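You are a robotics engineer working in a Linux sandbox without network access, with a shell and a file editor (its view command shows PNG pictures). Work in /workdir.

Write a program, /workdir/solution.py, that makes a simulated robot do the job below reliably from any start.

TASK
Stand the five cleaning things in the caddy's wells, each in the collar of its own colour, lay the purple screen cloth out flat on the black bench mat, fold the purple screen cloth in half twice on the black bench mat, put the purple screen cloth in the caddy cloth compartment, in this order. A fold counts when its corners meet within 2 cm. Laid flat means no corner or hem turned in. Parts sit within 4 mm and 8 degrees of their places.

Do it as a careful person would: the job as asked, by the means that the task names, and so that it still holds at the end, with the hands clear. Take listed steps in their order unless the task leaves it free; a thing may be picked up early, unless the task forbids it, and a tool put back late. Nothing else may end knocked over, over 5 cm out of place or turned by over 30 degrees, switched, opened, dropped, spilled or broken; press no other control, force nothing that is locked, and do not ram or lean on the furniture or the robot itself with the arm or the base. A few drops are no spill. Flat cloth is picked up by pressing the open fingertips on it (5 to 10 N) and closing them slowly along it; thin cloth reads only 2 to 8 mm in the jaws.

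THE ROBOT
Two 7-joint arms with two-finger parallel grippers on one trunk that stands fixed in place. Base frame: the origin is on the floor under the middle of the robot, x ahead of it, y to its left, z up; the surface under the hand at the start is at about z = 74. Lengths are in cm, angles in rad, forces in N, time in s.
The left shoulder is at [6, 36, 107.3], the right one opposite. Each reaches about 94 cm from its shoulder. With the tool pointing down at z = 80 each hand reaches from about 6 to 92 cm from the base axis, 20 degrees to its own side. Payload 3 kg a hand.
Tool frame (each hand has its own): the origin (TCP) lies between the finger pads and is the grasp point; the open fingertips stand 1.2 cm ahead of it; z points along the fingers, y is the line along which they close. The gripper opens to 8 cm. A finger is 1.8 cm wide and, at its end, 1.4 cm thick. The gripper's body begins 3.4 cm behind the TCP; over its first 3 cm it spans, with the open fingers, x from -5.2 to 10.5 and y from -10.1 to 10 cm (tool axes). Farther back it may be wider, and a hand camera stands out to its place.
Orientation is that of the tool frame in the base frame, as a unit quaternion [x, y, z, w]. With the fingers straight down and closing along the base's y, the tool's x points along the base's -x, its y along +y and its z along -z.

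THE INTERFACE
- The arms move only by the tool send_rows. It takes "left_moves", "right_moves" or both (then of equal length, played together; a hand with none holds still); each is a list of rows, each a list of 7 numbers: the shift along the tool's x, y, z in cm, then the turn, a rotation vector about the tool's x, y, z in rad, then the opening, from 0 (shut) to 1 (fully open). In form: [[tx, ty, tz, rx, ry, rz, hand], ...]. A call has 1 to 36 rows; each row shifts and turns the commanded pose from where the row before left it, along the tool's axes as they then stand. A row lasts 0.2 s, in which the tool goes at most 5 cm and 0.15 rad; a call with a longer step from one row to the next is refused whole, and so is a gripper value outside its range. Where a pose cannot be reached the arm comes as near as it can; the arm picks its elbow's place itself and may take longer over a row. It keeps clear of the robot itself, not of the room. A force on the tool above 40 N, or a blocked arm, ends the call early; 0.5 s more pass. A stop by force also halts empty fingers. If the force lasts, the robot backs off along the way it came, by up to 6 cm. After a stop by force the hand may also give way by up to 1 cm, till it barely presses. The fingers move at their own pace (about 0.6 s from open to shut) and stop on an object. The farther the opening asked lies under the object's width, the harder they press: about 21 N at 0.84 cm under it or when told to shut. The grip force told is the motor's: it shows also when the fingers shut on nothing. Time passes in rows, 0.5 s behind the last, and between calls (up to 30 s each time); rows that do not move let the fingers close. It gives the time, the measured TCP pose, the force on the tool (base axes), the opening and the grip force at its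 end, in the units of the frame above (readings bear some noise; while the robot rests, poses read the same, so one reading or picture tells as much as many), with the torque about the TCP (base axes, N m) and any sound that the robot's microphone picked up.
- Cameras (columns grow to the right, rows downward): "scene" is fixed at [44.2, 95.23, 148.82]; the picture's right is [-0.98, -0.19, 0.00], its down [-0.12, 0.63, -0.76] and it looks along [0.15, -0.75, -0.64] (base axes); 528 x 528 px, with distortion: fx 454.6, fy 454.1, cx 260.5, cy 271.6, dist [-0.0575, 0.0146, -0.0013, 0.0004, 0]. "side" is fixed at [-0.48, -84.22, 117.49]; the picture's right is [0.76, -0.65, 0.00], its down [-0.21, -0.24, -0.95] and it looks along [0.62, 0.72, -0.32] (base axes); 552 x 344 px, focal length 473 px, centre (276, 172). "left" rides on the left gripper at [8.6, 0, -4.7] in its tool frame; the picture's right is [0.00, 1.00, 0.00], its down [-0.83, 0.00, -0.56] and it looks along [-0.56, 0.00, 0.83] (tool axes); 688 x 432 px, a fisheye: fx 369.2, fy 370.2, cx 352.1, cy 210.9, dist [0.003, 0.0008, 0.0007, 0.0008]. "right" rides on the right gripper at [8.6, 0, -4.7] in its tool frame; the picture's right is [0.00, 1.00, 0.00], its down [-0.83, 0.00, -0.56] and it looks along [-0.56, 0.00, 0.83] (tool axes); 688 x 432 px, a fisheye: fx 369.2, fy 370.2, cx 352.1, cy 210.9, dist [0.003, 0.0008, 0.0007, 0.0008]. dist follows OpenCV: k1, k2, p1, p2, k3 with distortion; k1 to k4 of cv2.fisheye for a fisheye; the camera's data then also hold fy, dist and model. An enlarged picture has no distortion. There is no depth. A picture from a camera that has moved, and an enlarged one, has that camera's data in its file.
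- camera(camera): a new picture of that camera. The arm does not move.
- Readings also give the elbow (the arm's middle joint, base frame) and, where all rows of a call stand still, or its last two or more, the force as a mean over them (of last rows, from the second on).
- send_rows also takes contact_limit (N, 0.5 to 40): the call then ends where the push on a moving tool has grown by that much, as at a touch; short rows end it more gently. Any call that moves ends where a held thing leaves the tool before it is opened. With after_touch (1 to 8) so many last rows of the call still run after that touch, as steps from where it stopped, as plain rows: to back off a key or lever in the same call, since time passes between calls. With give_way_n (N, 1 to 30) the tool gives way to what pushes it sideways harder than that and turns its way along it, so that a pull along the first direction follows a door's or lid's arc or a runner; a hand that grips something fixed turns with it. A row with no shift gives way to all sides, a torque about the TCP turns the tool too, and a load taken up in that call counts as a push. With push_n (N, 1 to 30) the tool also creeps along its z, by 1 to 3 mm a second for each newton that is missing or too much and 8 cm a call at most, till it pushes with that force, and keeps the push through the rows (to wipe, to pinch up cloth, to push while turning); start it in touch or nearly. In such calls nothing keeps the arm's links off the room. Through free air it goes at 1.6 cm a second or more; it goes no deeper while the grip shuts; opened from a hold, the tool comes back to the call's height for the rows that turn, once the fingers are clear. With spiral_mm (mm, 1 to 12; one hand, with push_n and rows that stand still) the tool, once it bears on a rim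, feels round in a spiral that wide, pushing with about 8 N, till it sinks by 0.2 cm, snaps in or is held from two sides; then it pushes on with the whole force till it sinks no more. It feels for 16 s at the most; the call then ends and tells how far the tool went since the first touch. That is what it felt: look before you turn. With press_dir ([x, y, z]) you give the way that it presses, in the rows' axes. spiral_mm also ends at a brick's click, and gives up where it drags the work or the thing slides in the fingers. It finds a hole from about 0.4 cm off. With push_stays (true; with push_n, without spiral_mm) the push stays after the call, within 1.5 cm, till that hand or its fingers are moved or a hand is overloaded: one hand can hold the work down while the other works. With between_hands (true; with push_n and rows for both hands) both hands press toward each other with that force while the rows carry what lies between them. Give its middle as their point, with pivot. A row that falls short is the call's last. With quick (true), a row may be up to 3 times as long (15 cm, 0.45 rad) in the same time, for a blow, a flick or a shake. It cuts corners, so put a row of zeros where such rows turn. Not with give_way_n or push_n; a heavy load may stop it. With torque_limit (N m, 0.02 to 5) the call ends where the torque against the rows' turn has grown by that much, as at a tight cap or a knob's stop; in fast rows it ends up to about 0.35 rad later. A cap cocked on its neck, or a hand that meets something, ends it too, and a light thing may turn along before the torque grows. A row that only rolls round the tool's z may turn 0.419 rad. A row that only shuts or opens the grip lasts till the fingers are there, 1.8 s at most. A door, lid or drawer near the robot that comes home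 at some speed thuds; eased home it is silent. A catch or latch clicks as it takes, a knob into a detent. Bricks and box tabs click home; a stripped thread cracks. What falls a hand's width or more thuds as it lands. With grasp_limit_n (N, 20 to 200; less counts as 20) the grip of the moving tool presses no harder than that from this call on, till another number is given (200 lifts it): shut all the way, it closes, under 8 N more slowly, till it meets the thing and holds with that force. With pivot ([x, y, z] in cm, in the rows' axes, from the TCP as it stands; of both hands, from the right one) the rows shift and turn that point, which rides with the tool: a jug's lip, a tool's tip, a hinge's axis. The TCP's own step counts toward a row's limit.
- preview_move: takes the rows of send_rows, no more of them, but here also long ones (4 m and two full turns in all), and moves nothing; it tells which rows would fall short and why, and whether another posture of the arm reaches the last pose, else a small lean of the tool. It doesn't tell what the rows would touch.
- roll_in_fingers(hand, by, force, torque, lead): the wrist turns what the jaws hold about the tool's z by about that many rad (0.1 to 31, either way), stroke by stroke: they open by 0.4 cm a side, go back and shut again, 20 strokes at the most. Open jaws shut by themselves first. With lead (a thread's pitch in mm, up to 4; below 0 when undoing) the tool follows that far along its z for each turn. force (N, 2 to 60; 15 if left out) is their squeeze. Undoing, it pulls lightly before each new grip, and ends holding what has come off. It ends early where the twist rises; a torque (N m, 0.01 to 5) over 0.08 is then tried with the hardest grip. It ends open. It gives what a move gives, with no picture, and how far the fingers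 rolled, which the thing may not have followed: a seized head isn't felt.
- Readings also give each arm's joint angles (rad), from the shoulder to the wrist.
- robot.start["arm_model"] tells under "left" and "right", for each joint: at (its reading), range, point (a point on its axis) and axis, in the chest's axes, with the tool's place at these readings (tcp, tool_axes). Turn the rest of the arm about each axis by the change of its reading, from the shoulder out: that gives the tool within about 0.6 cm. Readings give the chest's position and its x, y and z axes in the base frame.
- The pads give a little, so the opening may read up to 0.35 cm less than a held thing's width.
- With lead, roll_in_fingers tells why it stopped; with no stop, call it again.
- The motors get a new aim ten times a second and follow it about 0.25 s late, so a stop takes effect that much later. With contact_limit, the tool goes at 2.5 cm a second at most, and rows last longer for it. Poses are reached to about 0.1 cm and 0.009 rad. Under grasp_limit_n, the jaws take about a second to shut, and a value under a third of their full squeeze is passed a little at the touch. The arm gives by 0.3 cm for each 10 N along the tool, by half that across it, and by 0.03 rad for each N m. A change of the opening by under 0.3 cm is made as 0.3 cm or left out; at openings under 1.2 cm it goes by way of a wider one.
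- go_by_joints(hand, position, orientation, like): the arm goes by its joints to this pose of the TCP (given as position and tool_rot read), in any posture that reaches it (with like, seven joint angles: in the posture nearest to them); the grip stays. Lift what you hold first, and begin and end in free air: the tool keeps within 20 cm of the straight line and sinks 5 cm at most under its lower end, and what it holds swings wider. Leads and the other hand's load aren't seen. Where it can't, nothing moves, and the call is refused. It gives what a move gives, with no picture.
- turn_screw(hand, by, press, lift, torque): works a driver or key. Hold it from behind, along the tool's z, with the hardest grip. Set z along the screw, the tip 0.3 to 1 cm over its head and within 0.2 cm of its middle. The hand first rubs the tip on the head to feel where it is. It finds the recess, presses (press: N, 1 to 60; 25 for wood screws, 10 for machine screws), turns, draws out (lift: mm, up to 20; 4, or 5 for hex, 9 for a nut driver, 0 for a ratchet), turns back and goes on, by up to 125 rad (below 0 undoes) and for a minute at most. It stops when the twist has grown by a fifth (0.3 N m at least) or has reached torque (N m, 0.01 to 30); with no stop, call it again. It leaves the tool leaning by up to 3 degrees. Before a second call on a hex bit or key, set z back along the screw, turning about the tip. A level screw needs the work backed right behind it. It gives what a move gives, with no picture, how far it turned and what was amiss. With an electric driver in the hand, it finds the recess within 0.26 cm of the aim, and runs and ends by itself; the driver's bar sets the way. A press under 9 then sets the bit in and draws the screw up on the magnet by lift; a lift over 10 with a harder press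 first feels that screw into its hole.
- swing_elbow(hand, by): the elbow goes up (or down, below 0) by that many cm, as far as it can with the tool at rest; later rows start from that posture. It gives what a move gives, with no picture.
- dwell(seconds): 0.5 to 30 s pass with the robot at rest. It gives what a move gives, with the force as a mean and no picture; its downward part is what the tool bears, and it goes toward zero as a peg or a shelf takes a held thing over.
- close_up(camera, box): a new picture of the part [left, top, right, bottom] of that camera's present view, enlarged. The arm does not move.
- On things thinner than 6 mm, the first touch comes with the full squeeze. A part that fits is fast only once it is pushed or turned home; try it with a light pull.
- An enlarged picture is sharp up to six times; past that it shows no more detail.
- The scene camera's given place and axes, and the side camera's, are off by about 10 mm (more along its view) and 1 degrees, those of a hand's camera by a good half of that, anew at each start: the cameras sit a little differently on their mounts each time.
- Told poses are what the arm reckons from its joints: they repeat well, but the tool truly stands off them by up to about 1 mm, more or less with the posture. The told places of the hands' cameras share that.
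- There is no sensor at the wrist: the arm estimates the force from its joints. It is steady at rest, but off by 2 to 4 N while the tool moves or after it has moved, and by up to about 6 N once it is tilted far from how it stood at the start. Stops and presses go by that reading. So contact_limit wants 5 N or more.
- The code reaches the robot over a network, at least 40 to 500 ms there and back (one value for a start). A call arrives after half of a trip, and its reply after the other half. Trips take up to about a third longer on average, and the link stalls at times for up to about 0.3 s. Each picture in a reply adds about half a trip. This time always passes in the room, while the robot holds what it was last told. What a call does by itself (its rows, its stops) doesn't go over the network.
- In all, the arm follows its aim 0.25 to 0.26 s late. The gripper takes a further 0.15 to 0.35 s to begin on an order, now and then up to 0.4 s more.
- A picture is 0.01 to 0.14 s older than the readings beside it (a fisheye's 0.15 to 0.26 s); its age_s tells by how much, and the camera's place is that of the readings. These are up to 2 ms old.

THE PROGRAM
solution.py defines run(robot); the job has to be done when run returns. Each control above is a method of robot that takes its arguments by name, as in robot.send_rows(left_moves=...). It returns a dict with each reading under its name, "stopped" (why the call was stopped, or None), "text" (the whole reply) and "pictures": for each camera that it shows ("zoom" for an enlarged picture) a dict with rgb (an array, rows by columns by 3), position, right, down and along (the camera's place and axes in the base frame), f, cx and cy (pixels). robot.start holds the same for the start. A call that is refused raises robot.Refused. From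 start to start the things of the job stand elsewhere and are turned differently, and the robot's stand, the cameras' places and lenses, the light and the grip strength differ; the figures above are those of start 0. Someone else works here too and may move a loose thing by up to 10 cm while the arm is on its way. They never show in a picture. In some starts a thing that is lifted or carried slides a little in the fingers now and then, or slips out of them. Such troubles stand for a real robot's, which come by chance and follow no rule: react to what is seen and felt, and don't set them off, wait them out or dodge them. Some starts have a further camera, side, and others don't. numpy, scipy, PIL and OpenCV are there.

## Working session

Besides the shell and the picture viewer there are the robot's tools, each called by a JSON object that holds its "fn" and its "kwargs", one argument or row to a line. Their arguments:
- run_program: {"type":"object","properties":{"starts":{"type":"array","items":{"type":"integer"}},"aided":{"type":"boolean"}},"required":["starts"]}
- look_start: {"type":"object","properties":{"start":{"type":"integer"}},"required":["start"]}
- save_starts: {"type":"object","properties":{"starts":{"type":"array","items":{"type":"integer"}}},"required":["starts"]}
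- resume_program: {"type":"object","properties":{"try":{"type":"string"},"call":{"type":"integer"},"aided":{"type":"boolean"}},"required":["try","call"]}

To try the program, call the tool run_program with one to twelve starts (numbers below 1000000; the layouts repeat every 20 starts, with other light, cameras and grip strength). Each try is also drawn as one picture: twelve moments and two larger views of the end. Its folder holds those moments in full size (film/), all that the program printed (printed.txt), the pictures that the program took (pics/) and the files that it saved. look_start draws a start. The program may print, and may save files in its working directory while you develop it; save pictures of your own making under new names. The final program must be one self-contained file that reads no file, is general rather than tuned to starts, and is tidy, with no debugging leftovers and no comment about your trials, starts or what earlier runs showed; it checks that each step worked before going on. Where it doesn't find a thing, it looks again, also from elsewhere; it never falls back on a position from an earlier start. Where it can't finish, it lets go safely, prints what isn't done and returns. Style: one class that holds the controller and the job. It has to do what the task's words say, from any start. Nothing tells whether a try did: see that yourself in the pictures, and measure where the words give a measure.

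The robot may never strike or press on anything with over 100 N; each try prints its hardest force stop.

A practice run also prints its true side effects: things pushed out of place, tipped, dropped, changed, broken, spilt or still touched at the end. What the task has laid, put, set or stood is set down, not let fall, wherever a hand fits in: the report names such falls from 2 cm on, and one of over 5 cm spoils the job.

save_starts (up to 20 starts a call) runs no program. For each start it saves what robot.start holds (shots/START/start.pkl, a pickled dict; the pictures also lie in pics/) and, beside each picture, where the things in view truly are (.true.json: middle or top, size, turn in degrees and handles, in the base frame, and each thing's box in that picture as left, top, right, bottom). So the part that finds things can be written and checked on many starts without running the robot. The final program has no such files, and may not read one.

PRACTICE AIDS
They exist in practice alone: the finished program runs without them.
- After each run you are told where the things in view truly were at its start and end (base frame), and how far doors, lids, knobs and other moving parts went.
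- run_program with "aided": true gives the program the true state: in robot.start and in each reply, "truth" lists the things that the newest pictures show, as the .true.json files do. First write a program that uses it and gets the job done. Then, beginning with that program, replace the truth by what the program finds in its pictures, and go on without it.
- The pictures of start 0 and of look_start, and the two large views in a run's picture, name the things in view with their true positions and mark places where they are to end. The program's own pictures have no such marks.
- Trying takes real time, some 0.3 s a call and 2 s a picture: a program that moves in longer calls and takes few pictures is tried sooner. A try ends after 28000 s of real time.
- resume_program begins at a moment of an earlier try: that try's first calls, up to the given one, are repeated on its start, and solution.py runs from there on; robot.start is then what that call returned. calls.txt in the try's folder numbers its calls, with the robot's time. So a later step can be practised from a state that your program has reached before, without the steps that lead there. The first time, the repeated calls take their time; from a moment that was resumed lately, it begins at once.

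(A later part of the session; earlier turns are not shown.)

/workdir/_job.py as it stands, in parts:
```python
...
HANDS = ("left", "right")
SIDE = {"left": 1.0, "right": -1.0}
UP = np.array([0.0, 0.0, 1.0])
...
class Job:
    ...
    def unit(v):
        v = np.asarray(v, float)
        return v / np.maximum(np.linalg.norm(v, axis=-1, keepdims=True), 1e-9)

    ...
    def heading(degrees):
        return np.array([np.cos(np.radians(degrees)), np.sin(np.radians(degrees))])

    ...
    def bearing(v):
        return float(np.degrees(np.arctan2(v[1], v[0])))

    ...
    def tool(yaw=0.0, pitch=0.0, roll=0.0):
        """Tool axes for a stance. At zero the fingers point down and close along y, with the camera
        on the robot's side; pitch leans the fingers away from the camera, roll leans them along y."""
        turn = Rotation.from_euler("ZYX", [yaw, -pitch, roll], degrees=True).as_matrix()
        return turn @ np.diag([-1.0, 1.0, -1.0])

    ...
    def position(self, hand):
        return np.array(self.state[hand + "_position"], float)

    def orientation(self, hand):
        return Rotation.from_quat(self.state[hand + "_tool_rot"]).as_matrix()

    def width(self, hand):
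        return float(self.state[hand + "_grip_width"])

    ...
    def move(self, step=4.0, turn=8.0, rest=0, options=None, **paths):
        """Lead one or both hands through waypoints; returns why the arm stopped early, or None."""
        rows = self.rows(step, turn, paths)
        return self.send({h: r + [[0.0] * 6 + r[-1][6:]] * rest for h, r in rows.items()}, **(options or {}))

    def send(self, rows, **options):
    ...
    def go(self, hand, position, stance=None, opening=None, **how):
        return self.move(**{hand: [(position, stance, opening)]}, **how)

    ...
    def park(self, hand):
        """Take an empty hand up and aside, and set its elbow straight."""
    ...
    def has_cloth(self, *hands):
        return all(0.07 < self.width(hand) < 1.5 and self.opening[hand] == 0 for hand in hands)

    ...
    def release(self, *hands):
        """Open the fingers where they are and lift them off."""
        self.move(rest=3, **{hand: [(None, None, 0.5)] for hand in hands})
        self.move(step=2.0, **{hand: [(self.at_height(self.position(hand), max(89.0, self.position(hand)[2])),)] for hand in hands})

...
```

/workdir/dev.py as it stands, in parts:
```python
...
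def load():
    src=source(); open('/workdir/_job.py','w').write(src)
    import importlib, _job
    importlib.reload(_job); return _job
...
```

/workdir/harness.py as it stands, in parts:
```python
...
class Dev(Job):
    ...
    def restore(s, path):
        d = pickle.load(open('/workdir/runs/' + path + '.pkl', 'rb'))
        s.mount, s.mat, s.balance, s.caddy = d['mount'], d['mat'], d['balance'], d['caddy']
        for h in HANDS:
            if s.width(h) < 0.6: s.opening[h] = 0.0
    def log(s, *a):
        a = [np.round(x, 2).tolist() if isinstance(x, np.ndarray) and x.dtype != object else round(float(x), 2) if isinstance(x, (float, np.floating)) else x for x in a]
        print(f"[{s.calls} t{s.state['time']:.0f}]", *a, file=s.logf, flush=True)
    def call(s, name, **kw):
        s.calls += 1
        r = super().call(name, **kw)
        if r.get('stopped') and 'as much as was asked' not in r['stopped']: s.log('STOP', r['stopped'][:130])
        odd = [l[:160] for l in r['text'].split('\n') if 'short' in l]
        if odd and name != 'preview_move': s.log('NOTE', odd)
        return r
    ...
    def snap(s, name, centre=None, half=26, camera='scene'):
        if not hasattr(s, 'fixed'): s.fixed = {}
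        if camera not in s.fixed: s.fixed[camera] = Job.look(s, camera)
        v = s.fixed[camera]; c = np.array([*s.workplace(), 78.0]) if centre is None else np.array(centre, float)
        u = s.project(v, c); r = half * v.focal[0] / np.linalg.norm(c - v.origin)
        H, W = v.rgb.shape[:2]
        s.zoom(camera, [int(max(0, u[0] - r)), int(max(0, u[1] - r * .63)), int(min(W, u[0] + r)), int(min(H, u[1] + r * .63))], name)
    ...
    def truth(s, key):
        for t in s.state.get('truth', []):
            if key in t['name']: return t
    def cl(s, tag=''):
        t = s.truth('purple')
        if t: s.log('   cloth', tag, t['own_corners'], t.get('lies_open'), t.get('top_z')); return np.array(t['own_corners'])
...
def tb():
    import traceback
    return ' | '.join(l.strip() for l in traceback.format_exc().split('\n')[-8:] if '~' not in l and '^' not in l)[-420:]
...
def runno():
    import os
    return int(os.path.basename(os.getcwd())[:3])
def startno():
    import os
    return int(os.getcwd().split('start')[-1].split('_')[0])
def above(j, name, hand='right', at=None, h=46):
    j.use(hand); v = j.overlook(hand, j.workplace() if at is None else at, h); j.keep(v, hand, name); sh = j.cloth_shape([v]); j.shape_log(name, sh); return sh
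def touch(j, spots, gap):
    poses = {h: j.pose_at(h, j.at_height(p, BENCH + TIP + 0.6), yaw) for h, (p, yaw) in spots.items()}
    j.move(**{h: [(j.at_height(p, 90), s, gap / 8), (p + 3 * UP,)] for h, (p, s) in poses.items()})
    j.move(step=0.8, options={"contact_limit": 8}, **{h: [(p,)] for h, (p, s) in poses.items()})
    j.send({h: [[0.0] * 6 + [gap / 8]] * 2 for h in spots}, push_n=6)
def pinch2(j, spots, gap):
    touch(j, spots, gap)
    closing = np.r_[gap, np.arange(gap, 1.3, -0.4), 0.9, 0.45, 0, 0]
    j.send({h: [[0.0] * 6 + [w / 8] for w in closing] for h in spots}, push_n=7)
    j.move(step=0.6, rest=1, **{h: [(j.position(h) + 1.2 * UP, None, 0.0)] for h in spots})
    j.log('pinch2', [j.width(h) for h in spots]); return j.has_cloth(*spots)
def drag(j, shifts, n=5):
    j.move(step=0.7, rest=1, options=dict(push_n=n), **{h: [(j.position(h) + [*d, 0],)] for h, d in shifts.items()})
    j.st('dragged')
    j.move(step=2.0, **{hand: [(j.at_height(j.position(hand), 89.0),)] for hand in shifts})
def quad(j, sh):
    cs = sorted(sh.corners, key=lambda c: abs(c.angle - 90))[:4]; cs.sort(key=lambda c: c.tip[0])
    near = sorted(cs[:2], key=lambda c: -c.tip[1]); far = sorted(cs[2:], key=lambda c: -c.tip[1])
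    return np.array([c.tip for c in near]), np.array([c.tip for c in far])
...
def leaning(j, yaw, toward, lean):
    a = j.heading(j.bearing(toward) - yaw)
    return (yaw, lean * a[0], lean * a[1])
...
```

```bash
cd /workdir && cat dev.py; cat exp1.py; cat exp3.py; cat lg.sh; cat sv.py tv.py; ls runs | tail -30
```

```text
import sys, glob, pickle, json, time, numpy as np
def source(): return ''.join(open(f).read() for f in sorted(glob.glob('/workdir/src/*.py')))
def load():
    src=source(); open('/workdir/_job.py','w').write(src)
    import importlib, _job
    importlib.reload(_job); return _job
class Fake:
    def __init__(s,i): s.start=pickle.load(open(f'/workdir/shots/{i}/start.pkl','rb'))
def truth0(i):
    d={}
    for f in glob.glob(f'/workdir/shots/{i}/pics/*.true.json'):
        for o in json.load(open(f))['things']: d[o['name']]=o
    return d
def build(exp):
    open('/workdir/solution.py','w').write(source().split('\ndef run(robot)')[0]+open('/workdir/harness.py').read()+'\n'+open(exp).read())
from types import SimpleNamespace
import cv2, os
from PIL import Image
def loadview(path):
    d=pickle.load(open(path,'rb'))
    if d.get('png') is not None: d['rgb']=cv2.imdecode(d['png'],cv2.IMREAD_COLOR)
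    d.setdefault('gap',8.0)
    return SimpleNamespace(**d)
def runs(n=None):
    al=sorted(glob.glob('/workdir/runs/*'))
    n=n or int(os.path.basename(al[-1])[:3])
    return sorted([d for d in al if int(os.path.basename(d)[:3])==n],key=lambda d:int(d.split('start')[-1].split('_')[0]))
def showv(paths,cols=3,scale=0.7,out='/workdir/v/a.png'):
    from tools import sheet
    paths=[p for p in paths if os.path.exists(p)]
    sheet([loadview(p).rgb for p in paths],cols,out,scale,[p.split('start')[-1].replace('.pkl','') for p in paths])

def setup(J,d,first='c0'):
    """Job with calibration and white balance from a run's saved views"""
    i=int(d.split('start')[-1].split('_')[0]); j=J.Job(Fake(i%20)); fs=sorted(glob.glob(d+'/*.pkl'),key=os.path.getmtime)
    w=loadview(fs[-1]); j.mount=w.mount; j.mat=w.mat
    if hasattr(w,'balance'): j.balance=w.balance; j.caddy=w.caddy; return j
    for h in J.HANDS:
        view=[v for v in map(loadview,fs[:2]) if v.camera==h][0]
        grid = j.at_height(j.on_mat(*np.meshgrid(np.linspace(-20, 20, 30), np.linspace(-26, 26, 30))), 74)
        pixels = j.project(view, grid); c,r = pixels[j.clear_of_fingers(view, pixels)].astype(int).T
        n = np.median(view.rgb[r,c], axis=0); j.balance[h]=n.mean()/n
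    return j
def overlay(j,v,thing,foot,axis,half=50,k=4):
    u=j.project(v,j.outline(v,thing,foot,axis)); c=u.mean(0); half=max(half,0.65*np.ptp(u,axis=0).max()); k=360/(2*half)
    M=np.array([[k,0,(half-c[0])*k],[0,k,(half-c[1])*k]])
    im=cv2.warpAffine(v.rgb,M,(360,360),flags=cv2.INTER_CUBIC)
    p,n,f=j.trace(v,j.tint(v,thing),thing,foot,axis,0.3)
    for a,b,ok in zip(u,p,f):
        cv2.circle(im,tuple(((M@np.r_[a,1])*16).astype(int)),20,(255,255,255),-1,cv2.LINE_AA,4)
        if ok: cv2.circle(im,tuple(((M@np.r_[b,1])*16).astype(int)),20,(255,0,255),-1,cv2.LINE_AA,4)
    return im
if __name__=='__main__': build(sys.argv[1])
def fold1(j, sh, mode):
        cs = sorted(sh.corners, key=lambda c: c.flaw)[:4]; cs.sort(key=lambda c: c.tip[0])
        near = sorted(cs[:2], key=lambda c: -c.tip[1]); far = sorted(cs[2:], key=lambda c: -c.tip[1])
        a = {}; b = {}
        for h, f, n in zip(HANDS, far, near):
            u = j.unit(n.tip - f.tip); w = j.unit((far[0].tip + far[1].tip) / 2 - f.tip)
            hem = 1 if h == 'left' else 0
            if mode == 0: j.take(h, f, hem, 1.3, 2.2, 3.2)
            else: j.take(h, f, 1 - hem, 1.2, 2.4, 3.2)
            a[h] = j.position(h); ins = (a[h][:2] - f.tip) @ np.array([u, w]).T
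            b[h] = j.at_height(n.tip - ins[0] * u + ins[1] * w, 76.2)
        paths = {h: [(a[h] + (b[h] - a[h]) * (1 - np.cos(t)) / 2 + UP * 9 * np.sin(t), (j.stance(h)[0], 0, 0)) for t in np.linspace(0.5, np.pi, 10)] for h in HANDS}
        j.move(step=2, rest=1, **paths)
        j.look('left', 'a7'); j.cl('held')
        j.release(*HANDS); j.park('right')
        v = j.overlook('left', (near[0].tip + near[1].tip) / 2 + [7, 0], 34); j.keep(v, 'left', 'a8'); sh = j.cloth_shape([v]); j.shape_log('fold1', sh)
def run(robot):
    import os
    k = int(os.getcwd().split('start')[-1])
    j = Dev(robot)
    try:
        j.survey(); j.cloth_place = j.on_mat(-3, -41)
        for n in range(3):
            ok = j.toss(j.find_cloth()) and j.open_out() and j.lay(1)
            j.let_down()
            if ok: break
        sh = j.find_cloth(); j.look('right', 'a6'); j.shape_log('flat', sh)
        if sh.area > 820: fold1(j, sh, k % 2)
    except Exception as e:
        j.log(tb())
    j.log('END')
def run(robot):
    j = Dev(robot); j.restore('015_start2/a6')
    try:
        e = j.mat[0] - 25.5; X = np.array([1.0, 0]); y = j.position('right')[1]; sr = j.stance('right'); j.log(sr)
        pinch2(j, {'left': ([54.0, y], -180)}, 4.5); j.cl(); j.snap('b0', [e + 7, y, 76], 18)
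        sl = j.stance('left'); xl, xr = j.position('left')[0], j.position('right')[0]
        def both(pts, sl=sl, sr=sr): return j.move(step=1.5, rest=1, left=[([xl + d, a, b], sl) for d, a, b in pts], right=[([xr + d, a, max(b, 77)], sr) for d, a, b in pts])
        both([(0, y, 93), (0, y - 8, 93)]); j.cl('hang'); j.snap('b1', [e + 7, y - 8, 85], 18); j.st()
        both([(0, y - 8, 90), (0, y + 1, 82)]); j.cl('mid')
        both([(2, y + 7, 78), (6, y + 12, 76.2)], sl=leaning(j, -180, [0, -1], 20), sr=(180, -58, 0)); j.cl('laid'); j.snap('b2', [e + 12, y + 4, 76], 18); j.st()
        j.move(rest=3, left=[(None, None, 0.4)], right=[(None, None, 0.15)])
        j.move(step=1, left=[(j.position('left') + [0, 0, 6],)], right=[(j.position('right') - 5 * j.orientation('right')[:, 2],)])
        j.move(left=[(j.at_height(j.position('left'), 92),)], right=[(j.at_height(j.position('right'), 92),)])
        sh = above(j, 'b5', 'left', [e + 12, y + 4], h=28)
    except Exception as e:
        j.log(tb())
#!/bin/bash
# condensed logs of a run
for d in runs/$1_*; do echo "== $d"; grep -vE "${2:-PICK.*ok|INSERT.*True|^$}" $d/log.txt | cut -c1-200 | tail -n ${3:-25}; done
from dev import *
n=int(sys.argv[1]); names=sys.argv[2].split(','); sc=float(sys.argv[3]) if len(sys.argv)>3 else 0.5
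from tools import sheet
ims=[];lab=[]
for d in runs(n):
    if len(sys.argv)>4 and d.split('start')[-1] not in sys.argv[4].split(','): continue
    for k in names:
        f=glob.glob(f'{d}/{k}*.pkl')
        im=loadview(sorted(f)[0]).rgb if f else np.zeros((432,688,3),np.uint8)
        if im.shape[0]>432: im=cv2.resize(im,None,fx=432/im.shape[0],fy=432/im.shape[0],interpolation=cv2.INTER_AREA)
        ims.append(im); lab.append(d.split('start')[-1]+' '+k)
sheet(ims,(len(names) if len(ims)>len(names) or len(names)<4 else 3) if len(names)>1 else 3,'v/a.png',sc,lab)
# top-down maps of saved views: tv.py RUN names [starts] [px per cm] [half]
from dev import *
from tools import sheet
J=load(); n=int(sys.argv[1]); names=sys.argv[2].split(','); k=float(sys.argv[4]) if len(sys.argv)>4 else 9; half=float(sys.argv[5]) if len(sys.argv)>5 else 20
ims=[];lab=[]
for d in runs(n):
    st=d.split('start')[-1]
    if len(sys.argv)>3 and sys.argv[3]!='-' and st not in sys.argv[3].split(','): continue
    for nm in names:
        for f in sorted(glob.glob(f'{d}/{nm}.pkl')):
            v=loadview(f); j=J.Job(Fake(0)); j.mount,j.mat,j.balance=v.mount,v.mat,v.balance
            sh=j.cloth_shape([v]); c=(sh.points.min(0)+sh.points.max(0))/2 if sh else j.workplace()
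            im,seen=j.from_above(v,v.rgb,c-half,c+half,1/k,74.1); im=np.ascontiguousarray(im[::-1,::-1])
            m=np.percentile(im[...,2],90); im=np.clip(im*(225/max(m,1)),0,255).astype(np.uint8)
            for t in v.state.get('truth',[]):
                if 'purple' in t['name']:
                    for p in t['own_corners']:
                        u=((c+half-np.array(p[:2]))*k-1)[::-1]; cv2.circle(im,tuple(int(round(a)) for a in u),3,(0,255,0),1)
            ims.append(im); lab.append(st+' '+os.path.basename(f)[:-4])
sheet(ims,max(1,min(len(ims),int(1500/(2*half*k)))),'v/a.png',1.0,lab)
011_start26
011_start4
011_start5
011_start7
011_start8
012_start1
012_start13
012_start6
012_start7
013_start1
013_start16
013_start2
013_start7
014_start2
015_start11
015_start18
015_start2
015_start7
016_start2
017_start2
018_start2
019_start2
020_start2
021_start2
022_start2
023_start2
024_start2
025_start2
026_start2
027_start2
```

```bash
cd /workdir
python3 - <<'E'
import pickle,numpy as np
from PIL import Image
d=pickle.load(open('shots/9/start.pkl','rb'))
print(d['arm_model']['left']['range'])
print(np.round(d['arm_model']['left']['point'],1).tolist(), d['arm_model']['left']['tcp'])
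import glob
print(glob.glob('shots/9/pics/*png'))
a=Image.open('shots/9/pics/000_scene.png'); a=a.resize((792,792)); a.save('v/a.png')
E
```

```text
[[-2.86234, 2.86234], [-1.72788, 1.72788], [-2.86234, 2.86234], [0.10472, 3.03687], [-2.86234, 2.86234], [-0.57596, 3.12414], [-3.64774, 2.07694]]
[[6.0, 36.0, 0.0], [6.0, 36.0, 0.0], [-1.4, 40.6, 30.4], [4.6, 35.5, 32.6], [33.8, 11.6, 21.6], [33.8, 11.6, 21.6], [40.6, 6.1, 10.9]] [40.61, 6.11, 0.91]
['shots/9/pics/000_scene.png', 'shots/9/pics/000_left.png', 'shots/9/pics/000_right.png', 'shots/9/pics/000_side.png']
```

View /workdir/v/a.png

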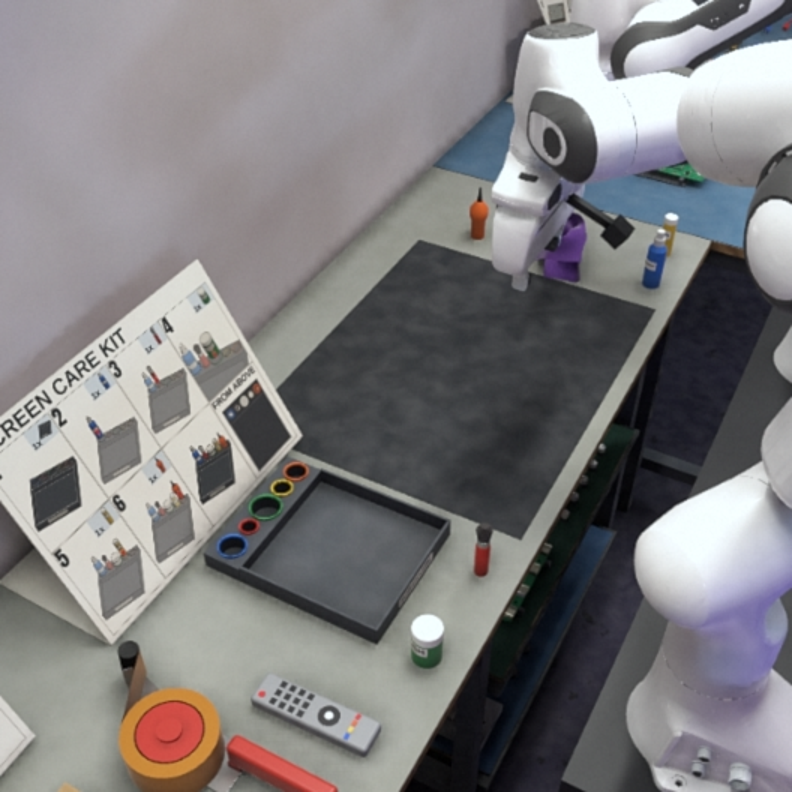

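```bash
cd /workdir && cat > exp2.py <<'E'
def rowto(j, h, poses):
    p, R = j.position(h), j.orientation(h); out = []
    for q, st in poses:
        S = j.tool(*st)
        out.append([*(R.T @ (np.array(q) - p)).tolist(), *Rotation.from_matrix(R.T @ S).as_rotvec().tolist(), 0.7]); p, R = np.array(q), S
    return out
def run(robot):
    j = Dev(robot); e = {9: 30.9, 1: 46.0, 5: 36.0}[startno()]
    try:
        for y0 in (-6, 0):
          for lean, splay in ((62, 0), (62, 18), (52, 18)):
            mv = {}
            for h in HANDS:
                s = SIDE[h]; yaw = -s * (90 + splay); st = leaning(j, yaw, j.heading(-s * splay), lean)
                mv[h + '_moves'] = rowto(j, h, [([e + 3, y0 + s * 12, 95], (yaw, 0, 0)), ([e - 4, y0 + s * 8, 82], st), ([e - 5, y0 + s * 7, 73], st), ([e - 1, y0 + s * 6.6, 75], st)])
            r = j.call('preview_move', **mv)
            j.log(y0, lean, splay, r['text'][:420].replace('\n', ' | '))
    except Exception as ex:
        j.log(tb())
E
python3 dev.py exp2.py
```

```text
(no output)
```

{"fn": "run_program", "kwargs": {
  "starts": [9]
}}

```text
start 9: the program ran to its end; ended at 0 s after 6 calls; force stops 0; side effects: none; picture: runs/028_start9/film.png
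truly, at the start (base frame, cm): blue screen spray middle [36.8, -44.6, 79.5], turned 125.0 degrees; red screen brush middle [36.2, 27.3, 78.5], turned -118.0 degrees; green polish jar middle [36.5, 42.0, 76.9], turned 132.0 degrees; yellow swab tube middle [37.6, -55.0, 78.0], turned 137.0 degrees; orange dust blower middle [70.1, -44.0, 79.2], turned 25.0 degrees; purple screen cloth middle [54.7, -46.4, 76.6], its own corners [[47.6, -37.8, 75.5], [53.1, -46.2, 74.1], [62.5, -48.9, 74.2], [48.9, -40.2, 77.5]], 16% lying open; black bench mat top [56.4, -9.0, 74.0], turned -90.0 degrees; caddy cloth compartment top [52.6, 33.5, 74.5], turned 90.0 degrees
truly, at the end (base frame, cm): blue screen spray middle [36.8, -44.6, 79.5], turned 125.0 degrees; red screen brush middle [36.2, 27.3, 78.5], turned -118.0 degrees; green polish jar middle [36.5, 42.0, 76.9], turned 132.0 degrees; yellow swab tube middle [37.6, -55.0, 78.0], turned 137.0 degrees; orange dust blower middle [70.1, -44.0, 79.2], turned 25.0 degrees; purple screen cloth middle [54.7, -46.4, 76.6], its own corners [[47.6, -37.8, 75.5], [53.1, -46.2, 74.1], [62.5, -48.9, 74.2], [48.9, -40.2, 77.5]], 16% lying open; black bench mat top [56.4, -9.0, 74.0], turned -90.0 degrees; caddy cloth compartment top [52.6, 33.5, 74.5], turned 90.0 degrees
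```

```bash
cd /workdir && cat runs/028_start9/log.txt | cut -c1-460
```

```text
[1 t0] -6 62 0 left hand would fall short: row 3, 4 (row 3: the arm would meet the robot's body; short by 7.4 cm and 0.0 rad; no clear posture reaches the last pose from here; it does with the tool turned by [0.0, 0.524, 0.0] rad about the base axes) | right hand would fall short: row 3, 4 (row 3: the arm would meet the robot's body; short by 7.4 cm and 0.0 rad; no clear posture reaches the last pose from here; it does with the tool 
[2 t0] -6 62 18 left hand would fall short: row 3, 4 (row 3: the arm would meet the robot's body; short by 7.3 cm and 0.0 rad; no clear posture reaches the last pose from here; it does with the tool turned by [-0.14, -0.157, -0.157] rad about the base axes) | right hand would fall short: row 2, 3, 4 (row 2: the arm would meet the robot's body; short by 6.1 cm and 0.419 rad; no clear posture reaches the last pose from here; it does wit
[3 t0] -6 52 18 left hand would fall short: row 3, 4 (row 3: the arm would meet the robot's body; short by 6.1 cm and 0.0 rad; no clear posture reaches the last pose from here; it does with the tool turned by [0.087, 0.244, 0.0] rad about the base axes) | right hand would fall short: row 3, 4 (row 3: the arm would meet the robot's body; short by 6.1 cm and 0.0 rad; no clear posture reaches the last pose from here; it does with the too
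[4 t0] 0 62 0 left hand would fall short: row 3, 4 (row 3: the arm would meet the robot's body; short by 7.4 cm and 0.0 rad; no clear posture reaches the last pose from here; it does with the tool turned by [0.0, 0.524, 0.0] rad about the base axes) | right hand would fall short: row 3, 4 (row 3: the arm would meet the robot's body; short by 7.4 cm and 0.0 rad; no clear posture reaches the last pose from here; it does with the tool 
[5 t0] 0 62 18 left hand would fall short: row 3, 4 (row 3: the arm would meet the robot's body; short by 7.3 cm and 0.0 rad; no clear posture reaches the last pose from here; it does with the tool turned by [-0.14, -0.157, -0.157] rad about the base axes) | right hand would fall short: row 3, 4 (row 3: the arm would meet the robot's body; short by 7.3 cm and 0.0 rad; no clear posture reaches the last pose from here; it does with the
[6 t0] 0 52 18 left hand would fall short: row 3, 4 (row 3: the arm would meet the robot's body; short by 6.1 cm and 0.0 rad; no clear posture reaches the last pose from here; it does with the tool turned by [0.087, 0.244, 0.0] rad about the base axes) | right hand would fall short: row 3, 4 (row 3: the arm would meet the robot's body; short by 6.0 cm and 0.0 rad; no clear posture reaches the last pose from here; it does with the too
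```

```bash
cd /workdir
grep -h "cloth" runs/020_start2/log.txt | tail -3 | cut -c1-200; cat > exp2.py <<'E'
def run(robot):
    j = Dev(robot); j.restore('015_start2/a6'); k = runno() - 29
    try:
        sh = above(j, 'b0', 'right', None, 40); c = np.array(j.truth('purple')['own_corners'])[:, :2]
        order = np.argsort(c[:, 1]); a, b = c[order[:2]], c[order[2:]]
        hem = (a.mean(0) + b.mean(0)) / 2; way = np.sign(sh.middle[0] - hem[0]); p = hem + [way * 2.4, 0]
        h = 'right'; j.log('hem', hem, way)
        if k < 3:
            touch(j, {h: (p, 0)}, 8.0); R = j.orientation(h)
            ws = np.r_[8, np.arange(8, 1.3, -0.4), 0.9, 0.45, 0, 0]
            dx = {0: 0 * ws, 1: 0.45 * np.sign(np.sin((np.arange(len(ws)) + 1.5) * np.pi / 2)), 2: -way * 0.3 * (ws > 1)}[k]
            j.send({h: [[*(np.array([d, 0, 0]) @ R).tolist(), 0, 0, 0, w / 8] for w, d in zip(ws, dx)]}, push_n=14 if k == 0 else 8)
            j.st('closed'); j.cl()
            j.go(h, j.position(h) + 5 * UP, opening=0.0, step=0.8, rest=1); j.st('up'); j.cl(); j.snap('b1', [*p, 76], 16)
        else:
            touch(j, {'left': (p + [0, 8.5], -90), 'right': (p + [0, -8.5], 90)}, 0.0)
            drag(j, {'left': [0, -2.8], 'right': [0, 2.8]}, 8); j.cl(); j.snap('b1', [*p, 76], 16)
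            j.park('left')
            pinch2(j, {h: (p, 0)}, 6.0); j.cl()
            j.go(h, j.position(h) + 5 * UP, opening=0.0, step=0.8, rest=1); j.st('up'); j.cl(); j.snap('b2', [*p, 76], 16)
    except Exception as ex:
        j.log(tb())
E
python3 dev.py exp2.py
```

```text
[31 t243]    cloth hang [[64.4, -12.4, 74.1], [59.2, -5.8, 78.7], [59.3, -2.3, 78.4], [60.1, 7.6, 75.1]] 0.21 93.1
[33 t247]    cloth laid [[65.0, -11.7, 74.1], [59.6, -3.4, 74.8], [59.0, -1.1, 74.1], [61.6, 8.7, 74.6]] 0.24 78.2
[37 t252]    cloth  [[65.0, -11.7, 74.1], [59.8, -4.3, 74.1], [59.0, -1.2, 74.1], [61.6, 8.3, 74.2]] 0.25 78.3
```

{"fn": "resume_program", "kwargs": {
  "try": "020_start2",
  "call": 101,
  "aided": true
}}

```text
start 2: the program ran to its end; ended at 243 s after 10 calls; force stops 0; side effects: sc cloth is still touched; picture: runs/029_start2/film.png
truly, at the start (base frame, cm): blue screen spray middle [50.7, -37.6, 79.5], turned -101.0 degrees; red screen brush middle [47.1, 37.7, 78.5], turned -71.0 degrees; green polish jar middle [51.1, 57.5, 76.9], turned -166.0 degrees; yellow swab tube middle [52.6, -44.4, 78.0], turned 46.0 degrees; orange dust blower middle [86.7, -31.6, 79.2], turned -87.0 degrees; purple screen cloth middle [60.8, -35.6, 76.1], its own corners [[55.7, -24.7, 75.7], [60.4, -33.3, 74.1], [66.3, -41.8, 74.1], [66.5, -28.1, 74.2]], 23% lying open; black bench mat top [66.4, 1.0, 74.0], turned -90.0 degrees; caddy cloth compartment top [62.6, 43.5, 74.5], turned 90.0 degrees; screen care caddy middle [65.2, 43.5, 75.5], turned -90.0 degrees
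truly, at the end (base frame, cm): blue screen spray middle [50.7, -37.6, 79.5], turned -101.0 degrees; red screen brush middle [47.1, 37.7, 78.5], turned -71.0 degrees; green polish jar middle [51.1, 57.5, 76.9], turned -166.0 degrees; yellow swab tube middle [52.6, -44.4, 78.0], turned 46.0 degrees; orange dust blower middle [86.7, -31.6, 79.2], turned -87.0 degrees; purple screen cloth middle [64.5, 2.1, 75.1], its own corners [[58.1, -11.4, 74.1], [55.6, -9.6, 74.1], [54.4, 13.2, 74.1], [60.2, 15.6, 74.1]], 47% lying open; black bench mat top [66.4, 1.0, 74.0], turned -90.0 degrees; caddy cloth compartment top [62.6, 43.5, 74.5], turned 90.0 degrees; screen care caddy middle [65.2, 43.5, 75.5], turned -90.0 degrees; grey replacement remote middle [53.7, 65.5, 74.9], turned 2.0 degrees
```

{"fn": "resume_program", "kwargs": {
  "try": "020_start2",
  "call": 101,
  "aided": true
}}

```text
start 2: the program ran to its end; ended at 242 s after 10 calls; force stops 0; side effects: sc cloth is still touched; picture: runs/030_start2/film.png
truly, at the start (base frame, cm): blue screen spray middle [50.7, -37.6, 79.5], turned -101.0 degrees; red screen brush middle [47.1, 37.7, 78.5], turned -71.0 degrees; green polish jar middle [51.1, 57.5, 76.9], turned -166.0 degrees; yellow swab tube middle [52.6, -44.4, 78.0], turned 46.0 degrees; orange dust blower middle [86.7, -31.6, 79.2], turned -87.0 degrees; purple screen cloth middle [60.8, -35.6, 76.1], its own corners [[55.7, -24.7, 75.7], [60.4, -33.3, 74.1], [66.3, -41.8, 74.1], [66.5, -28.1, 74.2]], 23% lying open; black bench mat top [66.4, 1.0, 74.0], turned -90.0 degrees; caddy cloth compartment top [62.6, 43.5, 74.5], turned 90.0 degrees; screen care caddy middle [65.2, 43.5, 75.5], turned -90.0 degrees
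truly, at the end (base frame, cm): blue screen spray middle [50.7, -37.6, 79.5], turned -101.0 degrees; red screen brush middle [47.1, 37.7, 78.5], turned -71.0 degrees; green polish jar middle [51.1, 57.5, 76.9], turned -166.0 degrees; yellow swab tube middle [52.6, -44.4, 78.0], turned 46.0 degrees; orange dust blower middle [86.7, -31.6, 79.2], turned -87.0 degrees; purple screen cloth middle [64.2, 2.3, 76.0], its own corners [[57.0, -8.5, 74.1], [55.1, -7.4, 74.1], [54.0, 11.4, 74.1], [60.0, 14.9, 74.0]], 41% lying open; black bench mat top [66.4, 1.0, 74.0], turned -90.0 degrees; caddy cloth compartment top [62.6, 43.5, 74.5], turned 90.0 degrees; screen care caddy middle [65.2, 43.5, 75.5], turned -90.0 degrees; grey replacement remote middle [53.7, 65.5, 74.9], turned 2.0 degrees
```

{"fn": "resume_program", "kwargs": {
  "try": "020_start2",
  "call": 101,
  "aided": true
}}

```text
start 2: the program ran to its end; ended at 247 s after 10 calls; force stops 0; side effects: sc cloth is still touched; picture: runs/031_start2/film.png
truly, at the start (base frame, cm): blue screen spray middle [50.7, -37.6, 79.5], turned -101.0 degrees; red screen brush middle [47.1, 37.7, 78.5], turned -71.0 degrees; green polish jar middle [51.1, 57.5, 76.9], turned -166.0 degrees; yellow swab tube middle [52.6, -44.4, 78.0], turned 46.0 degrees; orange dust blower middle [86.7, -31.6, 79.2], turned -87.0 degrees; purple screen cloth middle [60.8, -35.6, 76.1], its own corners [[55.7, -24.7, 75.7], [60.4, -33.3, 74.1], [66.3, -41.8, 74.1], [66.5, -28.1, 74.2]], 23% lying open; black bench mat top [66.4, 1.0, 74.0], turned -90.0 degrees; caddy cloth compartment top [62.6, 43.5, 74.5], turned 90.0 degrees; screen care caddy middle [65.2, 43.5, 75.5], turned -90.0 degrees
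truly, at the end (base frame, cm): blue screen spray middle [50.7, -37.6, 79.5], turned -101.0 degrees; red screen brush middle [47.1, 37.7, 78.5], turned -71.0 degrees; green polish jar middle [51.1, 57.5, 76.9], turned -166.0 degrees; yellow swab tube middle [52.6, -44.4, 78.0], turned 46.0 degrees; orange dust blower middle [86.7, -31.6, 79.2], turned -87.0 degrees; purple screen cloth middle [60.3, 2.1, 76.0], its own corners [[53.6, -9.4, 74.1], [50.9, -8.5, 74.1], [50.0, 12.0, 74.1], [59.0, 14.7, 74.0]], 42% lying open; black bench mat top [66.4, 1.0, 74.0], turned -90.0 degrees; caddy cloth compartment top [62.6, 43.5, 74.5], turned 90.0 degrees; screen care caddy middle [65.2, 43.5, 75.5], turned -90.0 degrees; grey replacement remote middle [53.7, 65.5, 74.9], turned 2.0 degrees
```

{"fn": "resume_program", "kwargs": {
  "try": "020_start2",
  "call": 101,
  "aided": true
}}

```text
start 2: the program ran to its end; ended at 263 s after 18 calls; force stops 0; side effects: sc cloth is still touched; picture: runs/032_start2/film.png
truly, at the start (base frame, cm): blue screen spray middle [50.7, -37.6, 79.5], turned -101.0 degrees; red screen brush middle [47.1, 37.7, 78.5], turned -71.0 degrees; green polish jar middle [51.1, 57.5, 76.9], turned -166.0 degrees; yellow swab tube middle [52.6, -44.4, 78.0], turned 46.0 degrees; orange dust blower middle [86.7, -31.6, 79.2], turned -87.0 degrees; purple screen cloth middle [60.8, -35.6, 76.1], its own corners [[55.7, -24.7, 75.7], [60.4, -33.3, 74.1], [66.3, -41.8, 74.1], [66.5, -28.1, 74.2]], 23% lying open; black bench mat top [66.4, 1.0, 74.0], turned -90.0 degrees; caddy cloth compartment top [62.6, 43.5, 74.5], turned 90.0 degrees; screen care caddy middle [65.2, 43.5, 75.5], turned -90.0 degrees
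truly, at the end (base frame, cm): blue screen spray middle [50.7, -37.6, 79.5], turned -101.0 degrees; red screen brush middle [47.1, 37.7, 78.5], turned -71.0 degrees; green polish jar middle [51.1, 57.5, 76.9], turned -166.0 degrees; yellow swab tube middle [52.6, -44.4, 78.0], turned 46.0 degrees; orange dust blower middle [86.7, -31.6, 79.2], turned -87.0 degrees; purple screen cloth middle [64.8, 3.5, 75.1], its own corners [[57.4, -8.7, 74.1], [54.7, -4.4, 74.1], [56.6, 15.9, 74.1], [60.4, 14.8, 74.1]], 44% lying open; black bench mat top [66.4, 1.0, 74.0], turned -90.0 degrees; caddy cloth compartment top [62.6, 43.5, 74.5], turned 90.0 degrees; screen care caddy middle [65.2, 43.5, 75.5], turned -90.0 degrees; grey replacement remote middle [53.7, 65.5, 74.9], turned 2.0 degrees
```

```bash
cd /workdir && for n in 029 030 031 032; do ./lg.sh $n zzz 14; done
```

```text
== runs/029_start2
[3 t230] b0 area 515 [([57.6, -13.5], 80, 2.5), ([72.4, -14.6], 77, 1.3), ([72.1, 19.2], 71, 1.7), ([56.8, 18.4], 93, 1.3)]
[3 t230]    cloth  [[59.0, -13.7, 74.1], [57.4, -13.3, 74.1], [56.9, 17.7, 74.1], [60.4, 16.3, 74.1]] 0.51 77.1
[3 t230] hem [58.42, 1.75] 1.0
[7 t240] STOP stopped in row 13 (right hand): the held thing left the tool; the commanded pose is now the measured one
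[7 t240] closed l [44.58, 40.02, 103.97] 7.98 [-0.4, 0.2, 1.7] r [61.06, 1.85, 75.44] 3.54 [-0.2, 0.8, 0.8]
[7 t240]    cloth  [[58.1, -11.4, 74.1], [56.4, -10.9, 74.1], [56.0, 15.3, 74.1], [60.2, 15.6, 74.1]] 0.47 77.1
[8 t242] up l [44.57, 40.02, 103.97] 7.98 [-0.5, 0.2, 1.7] r [61.04, 1.84, 80.38] 0.18 [-0.8, 0.1, -2.2]
[8 t242]    cloth  [[58.1, -11.4, 74.1], [55.6, -9.6, 74.1], [54.4, 13.2, 74.1], [60.2, 15.6, 74.1]] 0.47 80.6
== runs/030_start2
[3 t230] b0 area 515 [([57.7, -13.6], 79, 2.7), ([72.6, -14.7], 77, 1.2), ([72.1, 18.8], 78, 1.2), ([57.0, 18.2], 92, 1.3)]
[3 t230]    cloth  [[59.0, -13.7, 74.1], [57.4, -13.3, 74.1], [56.9, 17.7, 74.1], [60.4, 16.3, 74.1]] 0.51 77.1
[3 t230] hem [58.42, 1.75] 1.0
[7 t240] closed l [44.59, 40.03, 104.0] 7.98 [-0.6, 0.2, 0.6] r [60.93, 1.86, 75.39] 0.3 [1.2, 1.0, 7.0]
[7 t240]    cloth  [[57.3, -10.1, 74.1], [55.5, -8.5, 74.1], [55.2, 13.2, 74.1], [60.1, 15.4, 74.1]] 0.45 77.2
[8 t242] up l [44.6, 40.02, 103.99] 7.98 [-0.2, 0.3, -0.3] r [60.77, 1.74, 79.96] 0.3 [-1.1, 0.6, -1.5]
[8 t242]    cloth  [[57.0, -8.5, 74.1], [55.1, -7.4, 74.1], [54.0, 11.4, 74.1], [60.0, 14.9, 74.0]] 0.41 81.8
== runs/031_start2
[3 t230] b0 area 515 [([57.6, -13.5], 80, 2.5), ([72.4, -14.6], 77, 1.3), ([72.1, 19.2], 71, 1.7), ([56.8, 18.4], 93, 1.3)]
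[3 t230]    cloth  [[59.0, -13.7, 74.1], [57.4, -13.3, 74.1], [56.9, 17.7, 74.1], [60.4, 16.3, 74.1]] 0.51 77.1
[3 t230] hem [58.42, 1.75] 1.0
[7 t244] closed l [44.56, 40.02, 103.97] 7.98 [-0.1, -0.4, -0.4] r [55.59, 1.79, 75.41] 0.37 [1.8, -0.5, 9.0]
[7 t244]    cloth  [[54.1, -10.4, 74.1], [51.7, -9.2, 74.1], [51.0, 13.8, 74.1], [59.6, 15.7, 74.1]] 0.45 77.4
[8 t247] up l [44.57, 40.01, 103.97] 7.98 [-0.4, 0.1, 0.8] r [55.5, 1.69, 79.94] 0.27 [-0.5, 1.5, -1.1]
[8 t247]    cloth  [[53.6, -9.4, 74.1], [50.9, -8.5, 74.1], [50.0, 12.0, 74.1], [59.0, 14.7, 74.0]] 0.42 81.7
== runs/032_start2
[3 t230] b0 area 515 [([57.6, -13.5], 80, 2.5), ([72.4, -14.6], 77, 1.3), ([72.1, 19.2], 71, 1.7), ([56.8, 18.4], 93, 1.3)]
[3 t230]    cloth  [[59.0, -13.7, 74.1], [57.4, -13.3, 74.1], [56.9, 17.7, 74.1], [60.4, 16.3, 74.1]] 0.51 77.1
[3 t230] hem [58.42, 1.75] 1.0
[7 t238] dragged l [60.9, 7.53, 75.43] 0.0 [1.1, 3.1, 9.1] r [60.84, -3.95, 75.4] 0.0 [-1.8, -3.0, 7.0]
[8 t238] STOP stopped in row 1 (left hand): the arm was blocked (arm near the other arm); the commanded pose is now the measured one
[8 t238]    cloth  [[58.1, -10.8, 74.1], [56.5, -10.5, 74.1], [56.9, 15.3, 74.2], [60.3, 14.4, 74.1]] 0.46 77.0
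[16 t261] pinch2 [0.18]
[16 t261]    cloth  [[57.5, -8.7, 74.1], [55.8, -8.4, 74.1], [56.6, 15.8, 74.1], [60.4, 14.8, 74.1]] 0.45 77.0
[17 t263] up l [44.42, 39.97, 103.89] 8.0 [0.2, 0.5, 0.6] r [60.77, 1.64, 81.53] 0.18 [-0.6, 0.1, -1.9]
[17 t263]    cloth  [[57.4, -8.7, 74.1], [54.7, -4.4, 74.1], [56.6, 15.9, 74.1], [60.4, 14.8, 74.1]] 0.44 80.6
```

```bash
cd /workdir
cat >> harness.py <<'E'
def gather(j, spots, gap=8.0, end=3.6, n=12, rise=0.25):
    touch(j, spots, gap)
    for _ in range(4):
        w = max(j.width(h) for h in spots)
        if w < end + 0.4: break
        j.send({h: [[0.0] * 6 + [min(g, 8) / 8] for g in np.r_[w, np.arange(w - 0.4, end, -0.4), end, end]] for h in spots}, push_n=n)
    j.st('gathered'); j.cl()
    j.move(**{h: [(j.position(h) + rise * UP,), *[(None, None, g / 8) for g in np.arange(end, 0.1, -0.8)], (None, None, 0.0)] for h in spots}, rest=3)
    j.move(step=0.6, rest=1, **{h: [(j.position(h) + 1.2 * UP, None, 0.0)] for h in spots})
    j.log('gather', [j.width(h) for h in spots]); j.cl(); return j.has_cloth(*spots)
def spread4(j, tag):
    c = np.array(j.truth('purple')['own_corners']); d = np.linalg.norm(c[:, None] - c, axis=2); j.log(tag, 'max corner distance', d.max())
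E
cat > exp2.py <<'E'
def run(robot):
    j = Dev(robot); j.restore('015_start2/a6'); k = runno() - 33; e = j.mat[0] - 25.5
    try:
        j.move(step=1.5, rest=1, **{h: [(j.position(h) + [10, 0, 0],)] for h in HANDS}); j.release(*HANDS)
        sh = above(j, 'b0', 'right', [e + 15, 0], 40); near, far = quad(j, sh)
        u = j.unit(far.mean(0) - near.mean(0)); a = j.bearing(u)
        gather(j, {'right': (near.mean(0) + 1.5 * u, a), 'left': (far.mean(0) - 1.2 * u, a - 180)})
        j.snap('b1', [*sh.middle, 77], 16)
        d = j.position('left') - j.position('right'); half = np.linalg.norm(d) / 2; c = (j.position('left') + j.position('right')) / 2
        def both(pts, step=1.5):
            return j.move(step=step, rest=1, **{h: [(np.array(p[:3]) + np.r_[SIDE[h] * half * j.heading(p[3]), 0], leaning(j, p[3] - 90 - SIDE[h] * 90, -j.heading(p[5] if len(p) > 5 else 0), p[4] if len(p) > 4 else 0)) for p in pts] for h in HANDS})
        x, y = c[:2]
        both([(x, y, 91, a)]); j.cl('hang'); j.snap('b2', [x, y, 84], 16); j.st()
        if k == 0:
            both([(x, y - 14, 91, 0), (x, y - 14, 88.5, 0), (x, y - 10, 86, 0), (x, y - 3, 83.5, 0)]); j.cl('graze'); j.snap('b3', [x, y - 6, 79], 16)
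            both([(x, y + 6, 77.5, 0), (x, y + 10, 76.3, 0, 22, 90), (x, y + 13, 76.0, 0, 22, 90)]); end = [x, y + 6]
        else:
            both([(x + (e - 3 - x) * t, y, 91, a + (90 - a) * t) for t in np.linspace(0, 1, 7)[1:]] + [(e - 3, y, 83, 90)]); j.cl('edge'); j.snap('b3', [e, y, 79], 16)
            both([(e + 5, y, 77.5, 90), (e + 9, y, 76.3, 90, 22), (e + 22, y, 76.0, 90, 22)]); end = [e + 15, y]
        j.cl('laid'); j.snap('b4', [*end, 76], 16); j.st()
        j.release(*HANDS)
        sh = above(j, 'b5', 'left', end, h=28); spread4(j, 'fold2')
    except Exception as ex:
        j.log(tb())
E
python3 dev.py exp2.py
```

```text
(no output)
```

{"fn": "resume_program", "kwargs": {
  "try": "026_start2",
  "call": 88,
  "aided": true
}}

```text
start 2: the program ran to its end; ended at 247 s after 25 calls; force stops 2, the hardest at 57 N; side effects: none; picture: runs/033_start2/film.png
truly, at the start (base frame, cm): blue screen spray middle [50.7, -37.6, 79.5], turned -101.0 degrees; red screen brush middle [47.1, 37.7, 78.5], turned -71.0 degrees; green polish jar middle [51.1, 57.5, 76.9], turned -166.0 degrees; yellow swab tube middle [52.6, -44.4, 78.0], turned 46.0 degrees; orange dust blower middle [86.7, -31.6, 79.2], turned -87.0 degrees; purple screen cloth middle [60.8, -35.6, 76.1], its own corners [[55.7, -24.7, 75.7], [60.4, -33.3, 74.1], [66.3, -41.8, 74.1], [66.5, -28.1, 74.2]], 23% lying open; black bench mat top [66.4, 1.0, 74.0], turned -90.0 degrees; caddy cloth compartment top [62.6, 43.5, 74.5], turned 90.0 degrees; screen care caddy middle [65.2, 43.5, 75.5], turned -90.0 degrees
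truly, at the end (base frame, cm): blue screen spray middle [50.7, -37.6, 79.5], turned -101.0 degrees; red screen brush middle [47.1, 37.7, 78.5], turned -71.0 degrees; green polish jar middle [51.1, 57.5, 76.9], turned -166.0 degrees; yellow swab tube middle [52.6, -44.4, 78.0], turned 46.0 degrees; orange dust blower middle [86.7, -31.6, 79.2], turned -87.0 degrees; purple screen cloth middle [56.0, 0.3, 74.1], its own corners [[48.7, -15.4, 74.1], [49.0, -15.2, 74.2], [48.8, 16.2, 74.1], [48.8, 16.0, 74.1]], 52% lying open; black bench mat top [66.4, 1.0, 74.0], turned -90.0 degrees; caddy cloth compartment top [62.6, 43.5, 74.5], turned 90.0 degrees; screen care caddy middle [65.2, 43.5, 75.5], turned -90.0 degrees
```

```bash
cd /workdir && ./lg.sh 033 zzz 30; python3 sv.py 33 b0,b1,b2,b3,b4,b5 0.6
```

```text
== runs/033_start2
[6 t214] b0 area 505 [([48.5, -15.4], 95, 1.0), ([64.5, -15.4], 93, 0.9), ([64.5, 16.1], 91, 0.9), ([48.7, 16.4], 94, 1.1)]
[6 t214]    cloth  [[48.7, -15.4, 74.1], [49.0, -15.2, 74.2], [48.8, 16.2, 74.1], [48.8, 16.0, 74.1]] 0.52 74.7
[7 t220] STOP stopped in row 18 (right hand): the force on the tool passed its limit at 57 N (the readings are from after the stop) (hand on the
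[10 t226] gathered l [58.38, 12.54, 88.18] 3.6 [-1.1, 6.2, -0.5] r [53.51, -1.72, 88.85] 3.58 [0.2, -7.1, 1.8]
[10 t226]    cloth  [[48.7, -15.4, 74.1], [49.0, -15.2, 74.2], [48.8, 16.2, 74.1], [48.8, 16.0, 74.1]] 0.52 74.7
[12 t230] gather [0.0, 0.0]
[12 t230]    cloth  [[48.7, -15.4, 74.1], [49.0, -15.2, 74.2], [48.8, 16.2, 74.1], [48.8, 16.0, 74.1]] 0.52 74.7
[15 t231] STOP stopped in row 3 (left hand): the force on the tool passed its limit at 54 N (the readings are from after the stop) (hand on the o
[15 t231]    cloth hang [[48.7, -15.4, 74.1], [49.0, -15.2, 74.2], [48.8, 16.2, 74.1], [48.8, 16.0, 74.1]] 0.52 74.7
[16 t231]  l [59.42, 11.75, 89.78] 0.0 [-0.1, -1.0, -0.3] r [53.27, -1.6, 90.28] 0.0 [0.0, -1.2, -0.6]
[17 t234] NOTE ['left hand out of reach, approached as far as the arm can: row 10 (row 10: the arm would meet the other arm; short by 1.2 cm and 0.035 rad)']
[17 t234]    cloth graze [[48.7, -15.4, 74.1], [49.0, -15.2, 74.2], [48.8, 16.2, 74.1], [48.8, 16.0, 74.1]] 0.52 74.7
[19 t236] NOTE ['right hand out of reach, approached as far as the arm can: row 3 (row 3: the arm would meet the other arm; short by 1.1 cm and 0.0 rad)']
[19 t236]    cloth laid [[48.7, -15.4, 74.1], [49.0, -15.2, 74.2], [48.8, 16.2, 74.1], [48.8, 16.0, 74.1]] 0.52 74.7
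[20 t236]  l [62.52, 1.17, 87.73] 0.0 [-1.6, -0.5, 1.5] r [49.63, -3.8, 88.86] 0.0 [-1.1, 0.2, 0.4]
[25 t247] b5 area 502 [([48.7, -15.3], 99, 1.1), ([64.6, -15.4], 93, 0.8), ([64.8, 16.0], 86, 1.1), ([48.8, 16.4], 91, 1.2)]
[25 t247]    cloth  [[48.7, -15.4, 74.1], [49.0, -15.2, 74.2], [48.8, 16.2, 74.1], [48.8, 16.0, 74.1]] 0.52 74.7
[25 t247] fold2 max corner distance 31.6
```

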